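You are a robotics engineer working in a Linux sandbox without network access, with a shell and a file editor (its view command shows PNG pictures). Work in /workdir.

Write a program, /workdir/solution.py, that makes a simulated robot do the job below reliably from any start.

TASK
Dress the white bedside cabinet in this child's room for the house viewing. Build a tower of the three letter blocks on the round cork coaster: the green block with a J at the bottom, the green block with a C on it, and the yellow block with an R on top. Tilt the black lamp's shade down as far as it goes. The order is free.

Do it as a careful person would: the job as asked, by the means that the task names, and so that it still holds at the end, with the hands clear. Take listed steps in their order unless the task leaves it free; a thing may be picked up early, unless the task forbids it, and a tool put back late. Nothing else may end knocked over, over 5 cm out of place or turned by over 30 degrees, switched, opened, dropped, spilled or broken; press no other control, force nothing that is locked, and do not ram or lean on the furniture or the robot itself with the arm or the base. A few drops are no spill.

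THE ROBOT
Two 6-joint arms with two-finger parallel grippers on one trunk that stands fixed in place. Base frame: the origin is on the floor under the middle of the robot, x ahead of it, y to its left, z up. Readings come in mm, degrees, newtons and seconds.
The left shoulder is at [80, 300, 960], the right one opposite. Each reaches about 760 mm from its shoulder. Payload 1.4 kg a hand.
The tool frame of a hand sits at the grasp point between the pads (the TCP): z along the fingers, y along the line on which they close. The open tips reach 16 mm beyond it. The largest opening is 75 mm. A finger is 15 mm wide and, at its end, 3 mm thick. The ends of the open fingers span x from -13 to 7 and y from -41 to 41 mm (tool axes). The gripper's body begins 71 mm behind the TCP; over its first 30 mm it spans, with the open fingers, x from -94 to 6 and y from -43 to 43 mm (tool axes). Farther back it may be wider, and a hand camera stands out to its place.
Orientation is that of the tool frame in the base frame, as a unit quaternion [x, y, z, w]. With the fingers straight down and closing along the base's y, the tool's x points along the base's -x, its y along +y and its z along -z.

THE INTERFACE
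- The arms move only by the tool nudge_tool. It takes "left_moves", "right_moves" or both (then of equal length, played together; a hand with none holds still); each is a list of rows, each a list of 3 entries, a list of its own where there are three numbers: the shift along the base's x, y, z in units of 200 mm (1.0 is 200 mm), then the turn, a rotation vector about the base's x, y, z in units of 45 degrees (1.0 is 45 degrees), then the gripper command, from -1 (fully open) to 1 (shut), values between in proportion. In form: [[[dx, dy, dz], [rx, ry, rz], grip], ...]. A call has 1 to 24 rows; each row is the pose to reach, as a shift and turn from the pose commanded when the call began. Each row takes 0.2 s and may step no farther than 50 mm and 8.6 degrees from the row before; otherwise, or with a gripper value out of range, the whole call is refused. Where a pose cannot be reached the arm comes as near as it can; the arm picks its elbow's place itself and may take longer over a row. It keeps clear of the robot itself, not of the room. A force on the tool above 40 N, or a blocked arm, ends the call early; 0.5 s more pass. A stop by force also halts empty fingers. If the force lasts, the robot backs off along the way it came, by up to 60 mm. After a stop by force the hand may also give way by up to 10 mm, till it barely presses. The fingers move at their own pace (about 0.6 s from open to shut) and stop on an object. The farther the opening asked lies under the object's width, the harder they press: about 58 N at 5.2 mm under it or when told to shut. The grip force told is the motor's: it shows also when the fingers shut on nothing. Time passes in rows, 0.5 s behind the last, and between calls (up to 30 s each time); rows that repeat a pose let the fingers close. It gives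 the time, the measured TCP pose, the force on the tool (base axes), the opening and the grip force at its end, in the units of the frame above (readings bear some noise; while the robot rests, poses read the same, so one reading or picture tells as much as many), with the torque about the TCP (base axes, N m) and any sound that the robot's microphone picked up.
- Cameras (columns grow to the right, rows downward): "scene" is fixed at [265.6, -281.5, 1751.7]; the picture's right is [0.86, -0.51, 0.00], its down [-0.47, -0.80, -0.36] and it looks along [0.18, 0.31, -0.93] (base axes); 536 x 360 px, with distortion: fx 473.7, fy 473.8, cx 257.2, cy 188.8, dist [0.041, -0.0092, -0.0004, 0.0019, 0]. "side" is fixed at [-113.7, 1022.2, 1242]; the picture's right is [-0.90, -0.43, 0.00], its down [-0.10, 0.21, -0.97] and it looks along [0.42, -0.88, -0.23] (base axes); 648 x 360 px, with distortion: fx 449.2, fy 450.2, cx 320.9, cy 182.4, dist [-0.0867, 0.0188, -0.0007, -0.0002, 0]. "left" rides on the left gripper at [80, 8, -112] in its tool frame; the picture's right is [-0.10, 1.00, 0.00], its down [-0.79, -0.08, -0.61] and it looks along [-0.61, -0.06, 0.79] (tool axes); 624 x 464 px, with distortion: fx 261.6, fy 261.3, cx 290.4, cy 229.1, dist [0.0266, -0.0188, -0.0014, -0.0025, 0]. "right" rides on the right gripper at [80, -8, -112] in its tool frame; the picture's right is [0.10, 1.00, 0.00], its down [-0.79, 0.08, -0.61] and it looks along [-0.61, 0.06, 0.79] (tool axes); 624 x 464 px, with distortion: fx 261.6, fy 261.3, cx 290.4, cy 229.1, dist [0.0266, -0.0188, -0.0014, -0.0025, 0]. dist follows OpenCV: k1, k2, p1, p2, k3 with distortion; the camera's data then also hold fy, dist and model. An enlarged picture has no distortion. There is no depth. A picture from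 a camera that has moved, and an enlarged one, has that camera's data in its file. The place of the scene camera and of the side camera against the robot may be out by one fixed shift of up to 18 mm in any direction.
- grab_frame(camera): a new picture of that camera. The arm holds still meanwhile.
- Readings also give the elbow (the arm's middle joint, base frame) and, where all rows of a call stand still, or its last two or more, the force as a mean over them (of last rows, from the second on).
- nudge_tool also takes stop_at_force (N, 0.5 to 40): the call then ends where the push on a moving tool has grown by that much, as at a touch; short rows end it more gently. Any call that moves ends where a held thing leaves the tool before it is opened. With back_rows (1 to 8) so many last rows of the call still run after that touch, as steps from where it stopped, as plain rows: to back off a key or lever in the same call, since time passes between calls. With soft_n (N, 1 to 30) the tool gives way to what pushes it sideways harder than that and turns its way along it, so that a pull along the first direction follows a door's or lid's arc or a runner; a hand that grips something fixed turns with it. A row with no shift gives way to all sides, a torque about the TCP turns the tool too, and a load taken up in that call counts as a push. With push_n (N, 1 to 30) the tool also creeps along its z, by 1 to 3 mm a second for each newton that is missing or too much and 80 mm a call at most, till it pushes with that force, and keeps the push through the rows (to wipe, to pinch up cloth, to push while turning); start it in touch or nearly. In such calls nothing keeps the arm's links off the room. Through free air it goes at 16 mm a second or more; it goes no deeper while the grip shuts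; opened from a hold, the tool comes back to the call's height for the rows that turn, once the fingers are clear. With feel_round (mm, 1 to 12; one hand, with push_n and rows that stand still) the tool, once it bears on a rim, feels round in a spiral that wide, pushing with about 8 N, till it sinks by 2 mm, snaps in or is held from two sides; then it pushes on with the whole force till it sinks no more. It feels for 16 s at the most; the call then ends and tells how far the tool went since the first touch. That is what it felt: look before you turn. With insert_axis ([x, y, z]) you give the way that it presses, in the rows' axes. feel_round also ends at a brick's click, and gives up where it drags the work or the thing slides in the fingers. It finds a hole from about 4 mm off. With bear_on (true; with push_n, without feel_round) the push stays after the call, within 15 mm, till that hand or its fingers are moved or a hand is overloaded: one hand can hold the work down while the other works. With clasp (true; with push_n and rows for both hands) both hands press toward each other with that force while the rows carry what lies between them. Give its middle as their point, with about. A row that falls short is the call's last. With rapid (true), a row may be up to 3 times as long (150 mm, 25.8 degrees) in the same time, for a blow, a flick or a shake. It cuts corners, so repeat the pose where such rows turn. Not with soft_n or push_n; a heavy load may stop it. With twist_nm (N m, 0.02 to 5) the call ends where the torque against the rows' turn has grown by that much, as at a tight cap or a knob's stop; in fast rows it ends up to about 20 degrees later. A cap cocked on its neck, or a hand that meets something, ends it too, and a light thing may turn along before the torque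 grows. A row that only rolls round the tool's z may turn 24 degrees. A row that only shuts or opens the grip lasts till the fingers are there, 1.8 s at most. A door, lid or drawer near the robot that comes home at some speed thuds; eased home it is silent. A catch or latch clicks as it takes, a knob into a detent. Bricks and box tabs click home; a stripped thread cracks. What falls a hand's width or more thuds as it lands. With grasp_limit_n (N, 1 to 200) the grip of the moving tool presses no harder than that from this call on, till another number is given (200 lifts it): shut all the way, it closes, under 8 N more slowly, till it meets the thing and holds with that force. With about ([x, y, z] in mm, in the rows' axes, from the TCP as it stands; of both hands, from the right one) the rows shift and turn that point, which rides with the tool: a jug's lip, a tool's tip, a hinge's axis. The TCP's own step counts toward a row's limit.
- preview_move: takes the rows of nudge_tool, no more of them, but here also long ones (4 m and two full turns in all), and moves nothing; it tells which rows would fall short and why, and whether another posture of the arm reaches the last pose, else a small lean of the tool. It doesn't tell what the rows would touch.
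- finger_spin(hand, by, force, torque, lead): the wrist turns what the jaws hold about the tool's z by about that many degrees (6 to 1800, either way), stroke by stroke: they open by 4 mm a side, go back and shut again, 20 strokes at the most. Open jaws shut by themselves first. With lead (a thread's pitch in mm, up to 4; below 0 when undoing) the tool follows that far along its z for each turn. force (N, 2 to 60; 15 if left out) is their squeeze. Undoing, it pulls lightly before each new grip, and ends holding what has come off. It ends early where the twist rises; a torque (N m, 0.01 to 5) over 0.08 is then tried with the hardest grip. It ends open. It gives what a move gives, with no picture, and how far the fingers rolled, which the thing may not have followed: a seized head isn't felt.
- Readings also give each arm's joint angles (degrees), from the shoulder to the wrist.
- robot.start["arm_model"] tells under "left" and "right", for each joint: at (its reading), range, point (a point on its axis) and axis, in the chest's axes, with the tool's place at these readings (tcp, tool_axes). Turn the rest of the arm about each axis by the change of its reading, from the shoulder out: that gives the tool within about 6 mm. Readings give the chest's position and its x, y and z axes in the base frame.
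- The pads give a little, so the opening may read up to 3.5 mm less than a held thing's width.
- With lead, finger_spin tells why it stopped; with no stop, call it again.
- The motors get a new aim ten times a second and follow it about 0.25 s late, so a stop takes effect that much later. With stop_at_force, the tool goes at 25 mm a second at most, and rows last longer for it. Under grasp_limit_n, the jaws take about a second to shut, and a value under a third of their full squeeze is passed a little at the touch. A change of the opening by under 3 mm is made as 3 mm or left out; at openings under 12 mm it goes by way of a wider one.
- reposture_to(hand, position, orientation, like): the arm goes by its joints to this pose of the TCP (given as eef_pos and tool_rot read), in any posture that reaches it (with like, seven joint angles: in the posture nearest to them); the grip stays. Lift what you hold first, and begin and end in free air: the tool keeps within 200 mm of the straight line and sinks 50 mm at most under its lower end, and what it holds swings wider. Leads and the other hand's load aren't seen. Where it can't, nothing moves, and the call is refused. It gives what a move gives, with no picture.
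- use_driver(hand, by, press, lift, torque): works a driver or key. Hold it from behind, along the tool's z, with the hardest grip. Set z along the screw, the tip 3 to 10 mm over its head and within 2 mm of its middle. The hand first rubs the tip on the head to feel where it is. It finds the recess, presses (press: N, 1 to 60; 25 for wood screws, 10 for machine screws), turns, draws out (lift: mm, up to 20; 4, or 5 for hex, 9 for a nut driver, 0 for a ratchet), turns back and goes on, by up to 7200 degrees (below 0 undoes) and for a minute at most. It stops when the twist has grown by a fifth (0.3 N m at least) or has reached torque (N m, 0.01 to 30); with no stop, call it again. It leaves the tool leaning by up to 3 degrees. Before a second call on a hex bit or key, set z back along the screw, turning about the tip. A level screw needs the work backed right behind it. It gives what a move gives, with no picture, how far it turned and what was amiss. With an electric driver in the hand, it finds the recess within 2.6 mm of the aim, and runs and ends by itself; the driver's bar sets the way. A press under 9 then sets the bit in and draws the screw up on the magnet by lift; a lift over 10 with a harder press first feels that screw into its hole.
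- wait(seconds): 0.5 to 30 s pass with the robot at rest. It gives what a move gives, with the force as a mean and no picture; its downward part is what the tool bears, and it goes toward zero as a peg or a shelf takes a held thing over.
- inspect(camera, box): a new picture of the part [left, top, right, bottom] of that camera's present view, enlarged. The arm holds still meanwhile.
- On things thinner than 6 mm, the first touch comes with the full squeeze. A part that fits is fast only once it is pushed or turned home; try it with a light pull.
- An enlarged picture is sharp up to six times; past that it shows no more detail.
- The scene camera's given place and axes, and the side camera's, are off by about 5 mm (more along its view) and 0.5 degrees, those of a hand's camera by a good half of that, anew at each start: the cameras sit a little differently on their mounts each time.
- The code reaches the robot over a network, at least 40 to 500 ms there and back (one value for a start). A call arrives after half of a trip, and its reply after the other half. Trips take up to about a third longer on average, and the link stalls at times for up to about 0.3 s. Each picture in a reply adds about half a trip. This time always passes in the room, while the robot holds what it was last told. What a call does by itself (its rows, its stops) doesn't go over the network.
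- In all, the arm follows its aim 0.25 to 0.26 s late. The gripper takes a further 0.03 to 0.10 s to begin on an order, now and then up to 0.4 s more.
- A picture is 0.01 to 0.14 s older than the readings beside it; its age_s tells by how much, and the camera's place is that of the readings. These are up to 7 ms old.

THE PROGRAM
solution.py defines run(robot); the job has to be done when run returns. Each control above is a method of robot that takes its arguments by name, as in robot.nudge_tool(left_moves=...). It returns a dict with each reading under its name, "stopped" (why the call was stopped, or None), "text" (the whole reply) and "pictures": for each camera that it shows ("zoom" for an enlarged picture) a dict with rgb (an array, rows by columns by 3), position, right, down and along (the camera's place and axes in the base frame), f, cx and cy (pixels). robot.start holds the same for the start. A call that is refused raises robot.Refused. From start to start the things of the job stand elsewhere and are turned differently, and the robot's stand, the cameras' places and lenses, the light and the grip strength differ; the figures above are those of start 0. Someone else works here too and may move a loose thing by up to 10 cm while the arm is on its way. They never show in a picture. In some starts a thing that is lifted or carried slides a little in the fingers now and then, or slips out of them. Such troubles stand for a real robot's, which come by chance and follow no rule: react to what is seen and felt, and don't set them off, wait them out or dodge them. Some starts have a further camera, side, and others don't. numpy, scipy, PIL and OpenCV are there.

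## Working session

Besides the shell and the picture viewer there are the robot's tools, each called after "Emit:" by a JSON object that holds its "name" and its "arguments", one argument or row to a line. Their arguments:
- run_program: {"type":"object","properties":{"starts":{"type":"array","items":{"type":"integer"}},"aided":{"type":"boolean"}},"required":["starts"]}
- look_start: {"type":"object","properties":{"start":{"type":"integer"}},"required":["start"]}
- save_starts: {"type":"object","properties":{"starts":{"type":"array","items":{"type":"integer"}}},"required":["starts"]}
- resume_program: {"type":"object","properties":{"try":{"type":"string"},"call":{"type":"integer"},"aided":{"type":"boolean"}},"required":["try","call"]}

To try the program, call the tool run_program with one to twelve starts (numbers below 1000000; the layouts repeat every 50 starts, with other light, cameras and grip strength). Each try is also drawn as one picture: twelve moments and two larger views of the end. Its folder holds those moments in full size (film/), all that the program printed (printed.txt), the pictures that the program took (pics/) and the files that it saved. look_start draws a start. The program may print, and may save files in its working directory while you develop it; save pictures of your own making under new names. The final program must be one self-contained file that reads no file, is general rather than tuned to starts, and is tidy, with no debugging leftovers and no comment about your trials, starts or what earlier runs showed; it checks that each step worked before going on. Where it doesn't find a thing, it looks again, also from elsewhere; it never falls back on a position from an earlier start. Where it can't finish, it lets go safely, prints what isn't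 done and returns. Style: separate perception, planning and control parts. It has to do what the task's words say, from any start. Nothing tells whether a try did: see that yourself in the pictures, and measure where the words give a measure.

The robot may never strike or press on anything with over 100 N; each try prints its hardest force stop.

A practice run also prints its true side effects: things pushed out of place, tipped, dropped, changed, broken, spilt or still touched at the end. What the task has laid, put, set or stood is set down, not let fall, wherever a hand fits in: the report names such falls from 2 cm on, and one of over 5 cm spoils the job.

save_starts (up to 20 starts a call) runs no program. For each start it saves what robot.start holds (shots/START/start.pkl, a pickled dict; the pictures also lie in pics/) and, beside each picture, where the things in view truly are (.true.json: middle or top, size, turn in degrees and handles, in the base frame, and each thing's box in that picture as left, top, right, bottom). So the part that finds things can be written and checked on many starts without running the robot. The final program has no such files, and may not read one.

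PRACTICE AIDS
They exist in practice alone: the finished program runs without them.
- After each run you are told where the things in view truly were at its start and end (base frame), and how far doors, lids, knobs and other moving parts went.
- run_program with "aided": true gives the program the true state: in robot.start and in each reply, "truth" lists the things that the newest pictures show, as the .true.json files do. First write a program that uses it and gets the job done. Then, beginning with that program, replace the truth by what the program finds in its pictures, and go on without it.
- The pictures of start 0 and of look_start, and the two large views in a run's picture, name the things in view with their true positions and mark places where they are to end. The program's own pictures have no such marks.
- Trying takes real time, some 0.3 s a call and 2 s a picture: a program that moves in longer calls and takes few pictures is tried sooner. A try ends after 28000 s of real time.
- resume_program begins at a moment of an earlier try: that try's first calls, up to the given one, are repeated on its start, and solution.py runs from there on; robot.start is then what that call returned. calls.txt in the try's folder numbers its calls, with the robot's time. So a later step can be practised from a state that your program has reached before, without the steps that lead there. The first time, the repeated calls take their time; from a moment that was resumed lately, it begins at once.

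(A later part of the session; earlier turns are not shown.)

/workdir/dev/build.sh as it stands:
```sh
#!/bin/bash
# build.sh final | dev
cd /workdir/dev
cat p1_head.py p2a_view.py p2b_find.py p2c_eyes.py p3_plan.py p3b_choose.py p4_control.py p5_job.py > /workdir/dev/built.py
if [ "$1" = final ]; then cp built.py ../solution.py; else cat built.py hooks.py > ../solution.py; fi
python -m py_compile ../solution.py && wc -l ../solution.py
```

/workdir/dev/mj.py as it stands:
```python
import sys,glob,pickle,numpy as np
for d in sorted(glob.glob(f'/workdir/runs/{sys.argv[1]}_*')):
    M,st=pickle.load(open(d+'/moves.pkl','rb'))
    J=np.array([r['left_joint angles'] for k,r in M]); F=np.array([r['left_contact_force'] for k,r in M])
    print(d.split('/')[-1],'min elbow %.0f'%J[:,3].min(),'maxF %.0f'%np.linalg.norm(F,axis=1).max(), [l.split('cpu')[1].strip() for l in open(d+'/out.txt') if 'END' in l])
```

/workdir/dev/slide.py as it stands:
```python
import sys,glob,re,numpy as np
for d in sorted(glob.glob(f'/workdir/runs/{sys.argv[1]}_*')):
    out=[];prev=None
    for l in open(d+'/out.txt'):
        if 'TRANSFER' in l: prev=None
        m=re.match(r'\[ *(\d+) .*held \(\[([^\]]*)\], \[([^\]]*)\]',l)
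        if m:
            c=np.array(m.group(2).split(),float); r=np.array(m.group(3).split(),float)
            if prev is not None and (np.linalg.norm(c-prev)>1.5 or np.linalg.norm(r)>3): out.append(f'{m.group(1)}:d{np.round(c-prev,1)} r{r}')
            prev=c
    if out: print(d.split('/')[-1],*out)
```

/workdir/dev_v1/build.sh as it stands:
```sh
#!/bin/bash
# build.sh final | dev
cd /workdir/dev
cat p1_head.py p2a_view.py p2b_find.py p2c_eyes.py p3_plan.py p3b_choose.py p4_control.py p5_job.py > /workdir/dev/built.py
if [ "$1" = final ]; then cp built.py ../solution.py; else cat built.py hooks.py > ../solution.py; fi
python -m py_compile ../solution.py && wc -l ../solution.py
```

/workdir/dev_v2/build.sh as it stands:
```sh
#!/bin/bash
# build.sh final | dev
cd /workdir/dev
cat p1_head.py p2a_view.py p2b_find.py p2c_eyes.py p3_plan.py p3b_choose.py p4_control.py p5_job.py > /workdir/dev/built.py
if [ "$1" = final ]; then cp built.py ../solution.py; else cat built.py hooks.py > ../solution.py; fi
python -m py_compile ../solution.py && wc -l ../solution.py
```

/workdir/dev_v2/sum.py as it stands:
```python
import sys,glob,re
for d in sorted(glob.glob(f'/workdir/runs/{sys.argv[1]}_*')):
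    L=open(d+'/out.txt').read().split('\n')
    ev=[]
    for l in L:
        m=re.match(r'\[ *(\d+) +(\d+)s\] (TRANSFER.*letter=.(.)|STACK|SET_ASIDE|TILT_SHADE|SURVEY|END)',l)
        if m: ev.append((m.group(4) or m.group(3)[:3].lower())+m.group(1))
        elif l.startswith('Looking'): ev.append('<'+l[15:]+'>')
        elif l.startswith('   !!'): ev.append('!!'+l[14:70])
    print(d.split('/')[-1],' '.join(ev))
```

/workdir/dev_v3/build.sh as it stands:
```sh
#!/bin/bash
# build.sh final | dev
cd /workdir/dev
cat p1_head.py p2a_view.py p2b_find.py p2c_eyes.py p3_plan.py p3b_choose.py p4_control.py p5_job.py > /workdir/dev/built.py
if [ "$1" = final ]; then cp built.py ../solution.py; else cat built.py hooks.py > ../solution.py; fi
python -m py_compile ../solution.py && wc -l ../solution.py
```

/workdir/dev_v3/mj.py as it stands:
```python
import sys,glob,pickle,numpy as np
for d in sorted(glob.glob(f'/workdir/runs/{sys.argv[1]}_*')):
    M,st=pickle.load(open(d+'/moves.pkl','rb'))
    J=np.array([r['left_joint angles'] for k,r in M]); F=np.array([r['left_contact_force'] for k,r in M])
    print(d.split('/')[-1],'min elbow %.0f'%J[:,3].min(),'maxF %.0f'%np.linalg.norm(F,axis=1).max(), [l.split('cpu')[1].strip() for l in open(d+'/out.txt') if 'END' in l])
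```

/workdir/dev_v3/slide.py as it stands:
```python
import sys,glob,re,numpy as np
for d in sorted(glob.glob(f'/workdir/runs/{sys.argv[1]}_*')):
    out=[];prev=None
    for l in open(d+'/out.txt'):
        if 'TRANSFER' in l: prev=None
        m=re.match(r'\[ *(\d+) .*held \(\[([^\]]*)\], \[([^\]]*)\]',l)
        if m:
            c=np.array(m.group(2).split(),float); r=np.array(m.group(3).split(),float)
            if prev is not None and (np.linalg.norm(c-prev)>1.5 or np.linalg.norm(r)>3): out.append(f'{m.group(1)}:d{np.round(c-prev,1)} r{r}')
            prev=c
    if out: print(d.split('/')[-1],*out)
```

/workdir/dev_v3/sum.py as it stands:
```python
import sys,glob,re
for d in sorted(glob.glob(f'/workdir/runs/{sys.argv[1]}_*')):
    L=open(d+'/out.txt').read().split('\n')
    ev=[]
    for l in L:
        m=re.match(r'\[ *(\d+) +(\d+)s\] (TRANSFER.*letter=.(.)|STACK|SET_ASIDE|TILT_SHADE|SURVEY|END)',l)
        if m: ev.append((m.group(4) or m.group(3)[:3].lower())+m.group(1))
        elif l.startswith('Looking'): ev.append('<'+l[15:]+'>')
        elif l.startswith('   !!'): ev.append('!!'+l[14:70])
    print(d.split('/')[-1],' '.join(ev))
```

Emit:
{"name": "run_program", "arguments": {
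  "starts": [49,50,51,53,54,57,73,77,78,83,89,96],
  "aided": true
}}

```text
start 49: the program ran to its end; ended at 202 s after 136 calls; force stops 0; side effects: none; picture: runs/019_start49/film.png
truly, at the start (base frame, mm): letter block middle [471.0, 178.0, 737.0], turned -149.0 degrees; coaster top [440.0, 78.0, 726.0], turned -14.0 degrees; letter block middle [609.0, 194.0, 737.0], turned 87.0 degrees; letter block middle [377.0, -60.0, 737.0], turned -19.0 degrees; lamp shade middle [497.0, -100.0, 1045.0], turned to 33.0 degrees (shut -30.0, open 35.0); desk lamp middle [510.0, -195.0, 871.0], turned -82.0 degrees; lamp switch middle [509.0, -191.0, 1037.0], turned to 90.0 degrees (shut 0.0, open 90.0); coaster middle [440.0, 78.0, 723.0], turned -14.0 degrees
truly, at the end (base frame, mm): letter block middle [440.0, 76.0, 743.0], turned -121.0 degrees; coaster top [440.0, 78.0, 726.0], turned -14.0 degrees; letter block middle [440.0, 76.0, 777.0], turned 60.0 degrees; letter block middle [441.0, 77.0, 811.0], turned -31.0 degrees; lamp shade middle [498.0, -102.0, 984.0], turned to -30.0 degrees (shut -30.0, open 35.0); coaster middle [440.0, 78.0, 723.0], turned -14.0 degrees; desk lamp middle [510.0, -195.0, 871.0], turned -82.0 degrees; lamp switch middle [504.0, -151.0, 1063.0], turned to 90.0 degrees (shut 0.0, open 90.0)
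truly, parts that move: lamp shade turns from -30 (shut) to 35 (open) degrees: 33 at the start, -30 to 33 on the way, -30 at the end; lamp switch turns from 0 (shut) to 90 (open) degrees: 90 at the start, 90 to 90 on the way, 90 at the end; cabinet left door turns from 0 (shut) to 105 (open) degrees: 0 at the start, 0 to 0 on the way, 0 at the end; cabinet right door turns from 0 (shut) to 105 (open) degrees: 0 at the start, 0 to 0 on the way, 0 at the end
The tower stands and the shade is down.

start 50: the program ran to its end; ended at 179 s after 145 calls; force stops 0; side effects: none; picture: runs/019_start50/film.png
truly, at the start (base frame, mm): letter block middle [434.0, 170.0, 737.0], turned 178.0 degrees; coaster top [529.0, 49.0, 726.0], turned -19.0 degrees; letter block middle [556.0, 186.0, 737.0], turned -46.0 degrees; letter block middle [403.0, -147.0, 737.0], turned -125.0 degrees; lamp shade middle [547.0, -100.0, 1045.0], turned to 33.0 degrees (shut -30.0, open 35.0); desk lamp middle [560.0, -195.0, 871.0], turned -82.0 degrees; lamp switch middle [559.0, -191.0, 1037.0], turned to 90.0 degrees (shut 0.0, open 90.0); coaster middle [529.0, 49.0, 723.0], turned -19.0 degrees
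truly, at the end (base frame, mm): letter block middle [528.0, 47.0, 743.0], turned 124.0 degrees; coaster top [529.0, 49.0, 726.0], turned -19.0 degrees; letter block middle [530.0, 46.0, 777.0], turned -56.0 degrees; letter block middle [532.0, 47.0, 811.0], turned -144.0 degrees; lamp shade middle [549.0, -102.0, 984.0], turned to -30.0 degrees (shut -30.0, open 35.0); desk lamp middle [560.0, -195.0, 871.0], turned -83.0 degrees; coaster middle [529.0, 49.0, 723.0], turned -19.0 degrees; lamp switch middle [555.0, -151.0, 1063.0], turned to 90.0 degrees (shut 0.0, open 90.0)
truly, parts that move: lamp shade turns from -30 (shut) to 35 (open) degrees: 33 at the start, -30 to 33 on the way, -30 at the end; lamp switch turns from 0 (shut) to 90 (open) degrees: 90 at the start, 90 to 90 on the way, 90 at the end; cabinet left door turns from 0 (shut) to 105 (open) degrees: 0 at the start, 0 to 0 on the way, 0 at the end; cabinet right door turns from 0 (shut) to 105 (open) degrees: 0 at the start, 0 to 0 on the way, 0 at the end
The tower stands and the shade is down.

start 51: the program ran to its end; ended at 184 s after 144 calls; force stops 0; side effects: none; picture: runs/019_start51/film.png
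truly, at the start (base frame, mm): letter block middle [405.0, 112.0, 737.0], turned 0.0 degrees; coaster top [583.0, 24.0, 726.0], turned -16.0 degrees; letter block middle [627.0, 145.0, 737.0], turned -17.0 degrees; letter block middle [394.0, -88.0, 737.0], turned -46.0 degrees; lamp shade middle [547.0, -100.0, 1045.0], turned to 33.0 degrees (shut -30.0, open 35.0); desk lamp middle [560.0, -195.0, 871.0], turned -82.0 degrees; lamp switch middle [559.0, -191.0, 1037.0], turned to 90.0 degrees (shut 0.0, open 90.0); coaster middle [583.0, 24.0, 723.0], turned -16.0 degrees
truly, at the end (base frame, mm): letter block middle [583.0, 25.0, 743.0], turned -39.0 degrees; coaster top [583.0, 24.0, 726.0], turned -16.0 degrees; letter block middle [582.0, 24.0, 777.0], turned -39.0 degrees; letter block middle [583.0, 24.0, 811.0], turned -38.0 degrees; lamp shade middle [547.0, -102.0, 984.0], turned to -30.0 degrees (shut -30.0, open 35.0); desk lamp middle [560.0, -195.0, 871.0], turned -82.0 degrees; lamp switch middle [554.0, -151.0, 1063.0], turned to 90.0 degrees (shut 0.0, open 90.0); coaster middle [583.0, 24.0, 723.0], turned -16.0 degrees
truly, parts that move: lamp shade turns from -30 (shut) to 35 (open) degrees: 33 at the start, -30 to 33 on the way, -30 at the end; lamp switch turns from 0 (shut) to 90 (open) degrees: 90 at the start, 90 to 90 on the way, 90 at the end; cabinet left door turns from 0 (shut) to 105 (open) degrees: 0 at the start, 0 to 0 on the way, 0 at the end; cabinet right door turns from 0 (shut) to 105 (open) degrees: 0 at the start, 0 to 0 on the way, 0 at the end
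The tower stands and the shade is down.

start 53: the program ran to its end; ended at 219 s after 154 calls; force stops 0; side effects: none; picture: runs/019_start53/film.png
truly, at the start (base frame, mm): letter block middle [382.0, 171.0, 737.0], turned 107.0 degrees; coaster top [488.0, -22.0, 726.0], turned -75.0 degrees; letter block middle [599.0, 212.0, 737.0], turned 157.0 degrees; letter block middle [364.0, -48.0, 737.0], turned 7.0 degrees; lamp shade middle [497.0, -100.0, 1045.0], turned to 33.0 degrees (shut -30.0, open 35.0); desk lamp middle [510.0, -195.0, 871.0], turned -82.0 degrees; lamp switch middle [509.0, -191.0, 1037.0], turned to 90.0 degrees (shut 0.0, open 90.0); coaster middle [488.0, -22.0, 723.0], turned -75.0 degrees
truly, at the end (base frame, mm): letter block middle [487.0, -20.0, 743.0], turned 35.0 degrees; coaster top [488.0, -22.0, 726.0], turned -75.0 degrees; letter block middle [486.0, -19.0, 777.0], turned 126.0 degrees; letter block middle [486.0, -21.0, 811.0], turned 36.0 degrees; lamp shade middle [497.0, -102.0, 984.0], turned to -30.0 degrees (shut -30.0, open 35.0); desk lamp middle [510.0, -195.0, 871.0], turned -82.0 degrees; lamp switch middle [504.0, -151.0, 1063.0], turned to 90.0 degrees (shut 0.0, open 90.0); coaster middle [488.0, -22.0, 723.0], turned -75.0 degrees
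truly, parts that move: lamp shade turns from -30 (shut) to 35 (open) degrees: 33 at the start, -30 to 33 on the way, -30 at the end; lamp switch turns from 0 (shut) to 90 (open) degrees: 90 at the start, 90 to 90 on the way, 90 at the end; cabinet left door turns from 0 (shut) to 105 (open) degrees: 0 at the start, 0 to 0 on the way, 0 at the end; cabinet right door turns from 0 (shut) to 105 (open) degrees: 0 at the start, 0 to 0 on the way, 0 at the end
The tower stands and the shade is down.

start 54: the program ran to its end; ended at 186 s after 143 calls; force stops 0; side effects: none; picture: runs/019_start54/film.png
truly, at the start (base frame, mm): letter block middle [512.0, 197.0, 737.0], turned -49.0 degrees; coaster top [525.0, 72.0, 726.0], turned 169.0 degrees; letter block middle [580.0, 198.0, 737.0], turned -90.0 degrees; letter block middle [469.0, -129.0, 737.0], turned 82.0 degrees; lamp shade middle [597.0, -100.0, 1045.0], turned to 33.0 degrees (shut -30.0, open 35.0); desk lamp middle [610.0, -195.0, 871.0], turned -82.0 degrees; lamp switch middle [609.0, -191.0, 1037.0], turned to 90.0 degrees (shut 0.0, open 90.0); coaster middle [525.0, 72.0, 723.0], turned 169.0 degrees
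truly, at the end (base frame, mm): letter block middle [525.0, 71.0, 743.0], turned -114.0 degrees; coaster top [525.0, 72.0, 726.0], turned 169.0 degrees; letter block middle [526.0, 72.0, 777.0], turned -114.0 degrees; letter block middle [526.0, 71.0, 811.0], turned 66.0 degrees; lamp shade middle [597.0, -102.0, 984.0], turned to -30.0 degrees (shut -30.0, open 35.0); coaster middle [525.0, 72.0, 723.0], turned 169.0 degrees; desk lamp middle [610.0, -195.0, 871.0], turned -82.0 degrees; lamp switch middle [604.0, -151.0, 1063.0], turned to 90.0 degrees (shut 0.0, open 90.0)
truly, parts that move: lamp shade turns from -30 (shut) to 35 (open) degrees: 33 at the start, -30 to 33 on the way, -30 at the end; lamp switch turns from 0 (shut) to 90 (open) degrees: 90 at the start, 90 to 90 on the way, 90 at the end; cabinet left door turns from 0 (shut) to 105 (open) degrees: 0 at the start, 0 to 0 on the way, 0 at the end; tide pools book cover turns from 0 (shut) to 180 (open) degrees: -0 at the start, -0 to -0 on the way, -0 at the end; cabinet right door turns from 0 (shut) to 105 (open) degrees: 0 at the start, 0 to 0 on the way, 0 at the end
The tower stands and the shade is down.

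start 57: the program ran to its end; ended at 213 s after 152 calls; force stops 0; side effects: none; picture: runs/019_start57/film.png
truly, at the start (base frame, mm): letter block middle [389.0, 132.0, 737.0], turned 67.0 degrees; coaster top [535.0, 45.0, 726.0], turned 111.0 degrees; letter block middle [567.0, 267.0, 737.0], turned -25.0 degrees; letter block middle [428.0, -70.0, 737.0], turned -49.0 degrees; lamp shade middle [547.0, -50.0, 1045.0], turned to 33.0 degrees (shut -30.0, open 35.0); desk lamp middle [560.0, -145.0, 871.0], turned -82.0 degrees; lamp switch middle [559.0, -141.0, 1037.0], turned to 90.0 degrees (shut 0.0, open 90.0); coaster middle [535.0, 45.0, 723.0], turned 111.0 degrees
truly, at the end (base frame, mm): letter block middle [534.0, 46.0, 743.0], turned 46.0 degrees; coaster top [535.0, 45.0, 726.0], turned 111.0 degrees; letter block middle [535.0, 47.0, 777.0], turned -44.0 degrees; letter block middle [535.0, 45.0, 811.0], turned -44.0 degrees; lamp shade middle [548.0, -52.0, 984.0], turned to -30.0 degrees (shut -30.0, open 35.0); coaster middle [535.0, 45.0, 723.0], turned 111.0 degrees; desk lamp middle [561.0, -145.0, 871.0], turned -82.0 degrees; lamp switch middle [555.0, -101.0, 1063.0], turned to 90.0 degrees (shut 0.0, open 90.0)
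truly, parts that move: lamp shade turns from -30 (shut) to 35 (open) degrees: 33 at the start, -30 to 33 on the way, -30 at the end; lamp switch turns from 0 (shut) to 90 (open) degrees: 90 at the start, 90 to 90 on the way, 90 at the end; cabinet left door turns from 0 (shut) to 105 (open) degrees: 0 at the start, 0 to 0 on the way, 0 at the end; tide pools book cover turns from 0 (shut) to 180 (open) degrees: -0 at the start, -0 to -0 on the way, -0 at the end; cabinet right door turns from 0 (shut) to 105 (open) degrees: 0 at the start, 0 to 0 on the way, 0 at the end
The tower stands and the shade is down.

start 73: the program ran to its end; ended at 189 s after 159 calls; force stops 0; side effects: none; picture: runs/019_start73/film.png
truly, at the start (base frame, mm): letter block middle [518.0, 133.0, 737.0], turned -89.0 degrees; coaster top [562.0, 26.0, 726.0], turned -43.0 degrees; letter block middle [651.0, 156.0, 737.0], turned 19.0 degrees; letter block middle [409.0, -56.0, 737.0], turned -163.0 degrees; lamp shade middle [547.0, -50.0, 1045.0], turned to 33.0 degrees (shut -30.0, open 35.0); desk lamp middle [560.0, -145.0, 871.0], turned -82.0 degrees; coaster middle [562.0, 26.0, 723.0], turned -43.0 degrees
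truly, at the end (base frame, mm): letter block middle [563.0, 24.0, 743.0], turned -135.0 degrees; coaster top [562.0, 26.0, 726.0], turned -43.0 degrees; letter block middle [562.0, 24.0, 777.0], turned -45.0 degrees; letter block middle [561.0, 26.0, 811.0], turned -136.0 degrees; lamp shade middle [547.0, -52.0, 984.0], turned to -30.0 degrees (shut -30.0, open 35.0); coaster middle [562.0, 26.0, 723.0], turned -43.0 degrees; desk lamp middle [560.0, -145.0, 871.0], turned -82.0 degrees; lamp switch middle [554.0, -101.0, 1063.0], turned to 90.0 degrees (shut 0.0, open 90.0)
truly, parts that move: lamp shade turns from -30 (shut) to 35 (open) degrees: 33 at the start, -30 to 33 on the way, -30 at the end; lamp switch turns from 0 (shut) to 90 (open) degrees: 90 at the start, 90 to 90 on the way, 90 at the end; cabinet left door turns from 0 (shut) to 105 (open) degrees: 0 at the start, 0 to 0 on the way, 0 at the end; cabinet right door turns from 0 (shut) to 105 (open) degrees: 0 at the start, 0 to 0 on the way, 0 at the end
The tower stands and the shade is down.

start 77: the program ran to its end; ended at 183 s after 138 calls; force stops 0; side effects: none; picture: runs/019_start77/film.png
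truly, at the start (base frame, mm): letter block middle [541.0, 150.0, 737.0], turned 72.0 degrees; coaster top [598.0, -7.0, 726.0], turned 112.0 degrees; letter block middle [660.0, 136.0, 737.0], turned -47.0 degrees; letter block middle [495.0, -73.0, 737.0], turned 24.0 degrees; lamp shade middle [597.0, -100.0, 1045.0], turned to 33.0 degrees (shut -30.0, open 35.0); desk lamp middle [610.0, -195.0, 871.0], turned -82.0 degrees; lamp switch middle [609.0, -191.0, 1037.0], turned to 90.0 degrees (shut 0.0, open 90.0); coaster middle [598.0, -7.0, 723.0], turned 112.0 degrees
truly, at the end (base frame, mm): letter block middle [597.0, -7.0, 743.0], turned 46.0 degrees; coaster top [598.0, -7.0, 726.0], turned 112.0 degrees; letter block middle [597.0, -8.0, 777.0], turned -44.0 degrees; letter block middle [597.0, -7.0, 811.0], turned 46.0 degrees; lamp shade middle [597.0, -102.0, 984.0], turned to -30.0 degrees (shut -30.0, open 35.0); desk lamp middle [610.0, -195.0, 871.0], turned -82.0 degrees; lamp switch middle [604.0, -151.0, 1063.0], turned to 90.0 degrees (shut 0.0, open 90.0); coaster middle [598.0, -7.0, 723.0], turned 112.0 degrees
truly, parts that move: lamp shade turns from -30 (shut) to 35 (open) degrees: 33 at the start, -30 to 33 on the way, -30 at the end; lamp switch turns from 0 (shut) to 90 (open) degrees: 90 at the start, 90 to 90 on the way, 90 at the end; cabinet left door turns from 0 (shut) to 105 (open) degrees: 0 at the start, 0 to 0 on the way, 0 at the end; tide pools book cover turns from 0 (shut) to 180 (open) degrees: -0 at the start, -0 to -0 on the way, -0 at the end; cabinet right door turns from 0 (shut) to 105 (open) degrees: 0 at the start, 0 to 0 on the way, 0 at the end
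The tower stands and the shade is down.

start 78: the program ran to its end; ended at 175 s after 148 calls; force stops 0; side effects: none; picture: runs/019_start78/film.png
truly, at the start (base frame, mm): letter block middle [448.0, 114.0, 737.0], turned 37.0 degrees; coaster top [633.0, 0.0, 726.0], turned 179.0 degrees; letter block middle [672.0, 148.0, 737.0], turned -19.0 degrees; letter block middle [484.0, -123.0, 737.0], turned 127.0 degrees; lamp shade middle [597.0, -150.0, 1045.0], turned to 33.0 degrees (shut -30.0, open 35.0); desk lamp middle [610.0, -245.0, 871.0], turned -82.0 degrees; lamp switch middle [609.0, -241.0, 1037.0], turned to 90.0 degrees (shut 0.0, open 90.0); coaster middle [633.0, 0.0, 723.0], turned 179.0 degrees
truly, at the end (base frame, mm): letter block middle [633.0, -2.0, 743.0], turned 60.0 degrees; coaster top [633.0, 0.0, 726.0], turned 179.0 degrees; letter block middle [634.0, -5.0, 777.0], turned -31.0 degrees; letter block middle [637.0, -5.0, 811.0], turned 149.0 degrees; lamp shade middle [597.0, -152.0, 984.0], turned to -30.0 degrees (shut -30.0, open 35.0); lamp switch middle [604.0, -201.0, 1063.0], turned to 90.0 degrees (shut 0.0, open 90.0); desk lamp middle [610.0, -245.0, 871.0], turned -82.0 degrees
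truly, parts that move: lamp shade turns from -30 (shut) to 35 (open) degrees: 33 at the start, -30 to 33 on the way, -30 at the end; lamp switch turns from 0 (shut) to 90 (open) degrees: 90 at the start, 90 to 90 on the way, 90 at the end; cabinet left door turns from 0 (shut) to 105 (open) degrees: 0 at the start, 0 to 0 on the way, 0 at the end; tide pools book cover turns from 0 (shut) to 180 (open) degrees: -0 at the start, -0 to -0 on the way, -0 at the end; cabinet right door turns from 0 (shut) to 105 (open) degrees: 0 at the start, 0 to 0 on the way, 0 at the end
The tower stands and the shade is down.

start 83: the program ran to its end; ended at 262 s after 173 calls; force stops 0; side effects: none; picture: runs/019_start83/film.png
truly, at the start (base frame, mm): letter block middle [510.0, 191.0, 737.0], turned 134.0 degrees; coaster top [566.0, 70.0, 726.0], turned -136.0 degrees; letter block middle [680.0, 155.0, 737.0], turned -55.0 degrees; letter block middle [405.0, -37.0, 737.0], turned 56.0 degrees; lamp shade middle [547.0, -100.0, 1045.0], turned to 33.0 degrees (shut -30.0, open 35.0); desk lamp middle [560.0, -195.0, 871.0], turned -82.0 degrees; lamp switch middle [559.0, -191.0, 1037.0], turned to 90.0 degrees (shut 0.0, open 90.0); coaster middle [566.0, 70.0, 723.0], turned -136.0 degrees
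truly, at the end (base frame, mm): letter block middle [569.0, 68.0, 743.0], turned 155.0 degrees; coaster top [566.0, 70.0, 726.0], turned -136.0 degrees; letter block middle [568.0, 69.0, 777.0], turned -25.0 degrees; letter block middle [570.0, 70.0, 811.0], turned 65.0 degrees; lamp shade middle [547.0, -102.0, 984.0], turned to -30.0 degrees (shut -30.0, open 35.0); desk lamp middle [560.0, -195.0, 871.0], turned -82.0 degrees; lamp switch middle [554.0, -151.0, 1063.0], turned to 90.0 degrees (shut 0.0, open 90.0); coaster middle [566.0, 70.0, 723.0], turned -136.0 degrees
truly, parts that move: lamp shade turns from -30 (shut) to 35 (open) degrees: 33 at the start, -30 to 33 on the way, -30 at the end; lamp switch turns from 0 (shut) to 90 (open) degrees: 90 at the start, 90 to 90 on the way, 90 at the end; cabinet left door turns from 0 (shut) to 105 (open) degrees: 0 at the start, 0 to 0 on the way, 0 at the end; cabinet right door turns from 0 (shut) to 105 (open) degrees: 0 at the start, 0 to 0 on the way, 0 at the end
Looking again: J is not where it was.
The tower stands and the shade is down.

start 89: the program ran to its end; ended at 199 s after 148 calls; force stops 0; side effects: none; picture: runs/019_start89/film.png
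truly, at the start (base frame, mm): letter block middle [499.0, 248.0, 737.0], turned -8.0 degrees; coaster top [524.0, 138.0, 726.0], turned -3.0 degrees; letter block middle [639.0, 181.0, 737.0], turned -164.0 degrees; letter block middle [483.0, 44.0, 737.0], turned -151.0 degrees; lamp shade middle [547.0, -50.0, 1045.0], turned to 33.0 degrees (shut -30.0, open 35.0); desk lamp middle [560.0, -145.0, 871.0], turned -82.0 degrees; coaster middle [524.0, 138.0, 723.0], turned -3.0 degrees; lamp switch middle [559.0, -141.0, 1037.0], turned to 90.0 degrees (shut 0.0, open 90.0)
truly, at the end (base frame, mm): letter block middle [525.0, 137.0, 743.0], turned -20.0 degrees; coaster top [524.0, 138.0, 726.0], turned -3.0 degrees; letter block middle [527.0, 135.0, 777.0], turned 160.0 degrees; letter block middle [525.0, 135.0, 811.0], turned 161.0 degrees; lamp shade middle [547.0, -52.0, 984.0], turned to -30.0 degrees (shut -30.0, open 35.0); coaster middle [524.0, 138.0, 723.0], turned -3.0 degrees; desk lamp middle [560.0, -145.0, 871.0], turned -82.0 degrees; lamp switch middle [554.0, -101.0, 1063.0], turned to 90.0 degrees (shut 0.0, open 90.0)
truly, parts that move: lamp shade turns from -30 (shut) to 35 (open) degrees: 33 at the start, -30 to 33 on the way, -30 at the end; lamp switch turns from 0 (shut) to 90 (open) degrees: 90 at the start, 90 to 90 on the way, 90 at the end; cabinet left door turns from 0 (shut) to 105 (open) degrees: 0 at the start, 0 to 0 on the way, 0 at the end; tide pools book cover turns from 0 (shut) to 180 (open) degrees: -0 at the start, -0 to -0 on the way, -0 at the end; cabinet right door turns from 0 (shut) to 105 (open) degrees: 0 at the start, 0 to 0 on the way, 0 at the end
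The tower stands and the shade is down.

start 96: the program ran to its end; ended at 176 s after 150 calls; force stops 0; side effects: none; picture: runs/019_start96/film.png
truly, at the start (base frame, mm): letter block middle [491.0, 98.0, 737.0], turned -53.0 degrees; coaster top [600.0, -65.0, 726.0], turned 106.0 degrees; letter block middle [684.0, 87.0, 737.0], turned -16.0 degrees; letter block middle [483.0, -118.0, 737.0], turned -100.0 degrees; lamp shade middle [597.0, -150.0, 1045.0], turned to 33.0 degrees (shut -30.0, open 35.0); desk lamp middle [610.0, -245.0, 871.0], turned -82.0 degrees; lamp switch middle [609.0, -241.0, 1037.0], turned to 90.0 degrees (shut 0.0, open 90.0); coaster middle [600.0, -65.0, 723.0], turned 106.0 degrees
truly, at the end (base frame, mm): letter block middle [599.0, -65.0, 743.0], turned -34.0 degrees; coaster top [600.0, -65.0, 726.0], turned 106.0 degrees; letter block middle [597.0, -67.0, 777.0], turned -34.0 degrees; letter block middle [599.0, -68.0, 811.0], turned -124.0 degrees; lamp shade middle [597.0, -152.0, 984.0], turned to -30.0 degrees (shut -30.0, open 35.0); lamp switch middle [604.0, -201.0, 1063.0], turned to 90.0 degrees (shut 0.0, open 90.0); desk lamp middle [610.0, -245.0, 871.0], turned -82.0 degrees
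truly, parts that move: lamp shade turns from -30 (shut) to 35 (open) degrees: 33 at the start, -30 to 33 on the way, -30 at the end; lamp switch turns from 0 (shut) to 90 (open) degrees: 90 at the start, 90 to 90 on the way, 90 at the end; cabinet left door turns from 0 (shut) to 105 (open) degrees: 0 at the start, 0 to 0 on the way, 0 at the end; tide pools book cover turns from 0 (shut) to 180 (open) degrees: -0 at the start, -0 to -0 on the way, -0 at the end; cabinet right door turns from 0 (shut) to 105 (open) degrees: 0 at the start, 0 to 0 on the way, 0 at the end
Looking again: J is not where it was.
The tower stands and the shade is down.
```

```bash
cd /workdir/dev; python sum.py 019; python slide.py 019; python mj.py 019 | awk '{printf "%s:%s/%s ", $1,$4,$6}'; grep -h "tower True" ../runs/019_start78/out.txt | cut -c1-200; rm -rf ../runs/017_*/pics ../runs/018_*/pics; df -h /workdir | tail -1
```

```text
019_start49 sur1 J10 sta21 C34 sta47 R60 sta80 til99 sur127 end136
019_start50 sur1 J10 sta24 C41 sta55 R74 sta96 til111 sur136 end145
019_start51 sur1 J10 sta24 C41 sta59 R75 sta89 til103 sur135 end144
019_start53 sur1 J10 sta21 C35 sta52 R65 sta81 til107 sur142 end154
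019_start54 sur1 J10 sta25 C37 sta50 R73 sta90 til103 sur134 end143
019_start57 sur1 J10 sta25 C39 sta57 R81 sta98 til112 sur142 end152
019_start73 sur1 J10 sta27 C57 sta71 R86 sta104 til118 sur148 end159
019_start77 sur1 J11 sta22 C38 sta54 R68 sta82 til96 sur129 end138
019_start78 sur1 J10 sta24 C40 sta54 R72 sta87 til107 sur139 end148
019_start83 sur1 J10 <J is not where it was.> sur13 J23 sta44 C65 sta82 R96 sta111 til135 sur164 end173
019_start89 sur1 J10 sta25 C46 sta63 R81 sta94 til108 sur139 end148
019_start96 sur1 J10 <J is not where it was.> sur13 J24 sta37 C51 sta64 R78 sta91 til108 sur138 end150
019_start53 24:d[ 2.  -0.1  1.5] r[ 0.3 -0.2 -0. ] 54:d[ 2.2 -0.1  2. ] r[ 0.3 -0.7  0.2] 85:d[1.9 0.1 1.4] r[-0.5  0.9 -0.3]
019_start49:62/8 019_start50:54/14 019_start51:54/12 019_start53:60/8 019_start54:51/11 019_start57:61/10 019_start73:64/8 019_start77:54/11 019_start78:51/9 019_start83:58/9 019_start89:55/9 019_start96:48/12 [ 10     7s]   tower True () ()
[ 40    48s]   tower True ([-0.3 -1.7  0. ]) (-30.28)
[ 72    87s]   tower True ([-0.4 -1.7  0. ], [-0.3 -1.6  0. ]) (-30.03, -30.31)
[107   130s]   tower True ([-0.3 -1.9  0. ], [ 0.  -2.2  0. ], [1.6 0.8 0. ]) (-30.10, -30.60, -30.67)
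[148   173s]   tower True ([-0.4 -1.2  0. ], [ 0.2 -1.5  0. ], [1.5 1.3 0. ]) (-29.46, -29.43, -30.66)
/dev/vda        252G  3.4G   78G   5% /
```

```bash
cd /workdir/dev; ./build.sh final; cd ..; grep -n "#" solution.py | cut -c1-150; echo; grep -n "open(\|truth\|pickle\|import \|print(" solution.py; python - <<'E'
import re
s=open('/workdir/solution.py').read()
print('triple blank:',len(re.findall(r'\n\n\n\n',s)),'trailing ws:',len(re.findall(r' +\n',s)))
for m in re.finditer(r'[^\n]\n\n(def |class |@dataclass|# ====|# ---- )',s):
    ln=s[:m.start()].count('\n')+1
    prev=s.split('\n')[ln-1]
    if not prev.startswith('#'): print('one blank only at',ln,prev[:60])
E
```

```text
1761 ../solution.py
50:# ======================================================================================
51:# Models of the things
52:# ======================================================================================
58:USUAL_TOP = 720.0  # where the search begins; the top's height is then measured
59:ALLOWED_OFFSET = {"J": 12.0, "C": 6.5, "R": 6.5}  # from the middle of what a block stands on
120:    HINGE = (45.4, 297.0)  # ahead of the foot's middle, and above it
121:    STEM = ((-32, 20), (-32, 130), (-24, 195), (-2, 250), (45, 297))  # likewise
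125:                        (119, 57.5)])  # along the shade's axis, and its radius there
126:    SWITCH_END = -48.0  # along the shade's axis
127:    LOWEST = -58.0  # the shade's elevation at its lower stop
165:    coaster: np.ndarray = None  # the middle of its upper face
168:    outline: np.ndarray = None  # round the part of the top on which things were seen to stand
233:# ======================================================================================
234:# Perception
235:# ======================================================================================
335:# ---- Blocks: every face bears a painted frame, and the frames give the block's pose.
445:LETTER_STROKES = {  # width and the points along the stroke, from the face's middle
476:# ---- Maps of the space before the robot, seen from above, in which things are searched.
514:# ---- The coaster: a cork disc on the pale top.
564:# ---- The lamp: the dark outlines of its foot and its shade.
566:FOOT_OUT = heading(np.arange(0.0, 360.0, 10.0))  # the ways out of the foot, all round it
676:# ---- Looking: pictures taken and turned into the places of things.
870:# ======================================================================================
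871:# Planning
872:# ======================================================================================
873:# A pose of the hand is [x, y, z, azimuth, tilt]. The fingers always close along a level
874:# line; they point straight down at tilt 0 and level along the azimuth at tilt 90.
878:TRAVEL_MARGIN = 12.0  # kept on top of the others while the hand travels
879:REACH_MARGIN = 14.0  # a nearly straight arm cannot be steered finely
880:WALL_ROOM = 25.0  # the hand goes no farther than this behind the things
915:    DOUBT = np.array([0.8, 0.5, 1.0, 4.0, 4.0, 3.0] + [25.0] * 3)  # of the offsets and the shift
1104:# ---- Moving blocks: a block is taken and left at one tilt of the hand, so it stays upright.
1106:# The ways to hold a block: the hand's tilt, how far the grasp point lies above the block's
1107:# middle and short of it, and a cost. The shallow ones are for blocks at the end of the reach.
1112:LIFT, BACK_OFF = 25.0, 55.0  # how far a block is lifted, and how far back the empty hand waits
1262:# ---- Tilting the shade: the shut fingers press on its back and follow it round the hinge.
1264:STAND_OFF = 30.0  # how far from the shade the fingers wait
1313:# ======================================================================================
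1314:# Control
1315:# ======================================================================================
1404:# ======================================================================================
1405:# The job
1406:# ======================================================================================
1408:# Poses before the robot from which the hand's camera overlooks the top.
1412:TOWER_LEAN, ASIDE_LEAN = 4.0, 24.0  # how far a block may lean as it is let go
1413:SHADE_DOUBT = 7.0  # how far off a measured elevation of the shade may be
1414:TOUCH_FORCE = 22.0  # N; more than the joints' friction shows in free air
1433:        self.shade_pressed = False  # whether the shade has been felt at its stop
1434:        self.dead_ends = 0  # how often no way was found to go on with the tower
1435:        self.gate = 14.0  # a thing seen farther than this from its place has been moved
1439:        self.idle_hand.move(shifted(self.idle_hand.pose, (-70, -100, 40)))  # out of the view
1476:    # ---- Moving
1491:    # ---- Looking the things over
1551:    # ---- Blocks
1697:    # ---- The shade

6:from dataclasses import dataclass, field, replace
8:import cv2
9:import numpy as np
10:from numpy.lib.stride_tricks import sliding_window_view
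11:from scipy.ndimage import gaussian_filter1d, map_coordinates
12:from scipy.optimize import least_squares
13:from scipy.sparse.csgraph import dijkstra
14:from scipy.spatial.transform import Rotation
1456:                print(f"Looking again: {trouble}.")
1473:                print(f"While giving up: {trouble}.")
1759:        print("Not done: " + "; ".join(undone) + ".")
1761:        print("The tower stands and the shade is down.")
triple blank: 0 trailing ws: 0
```

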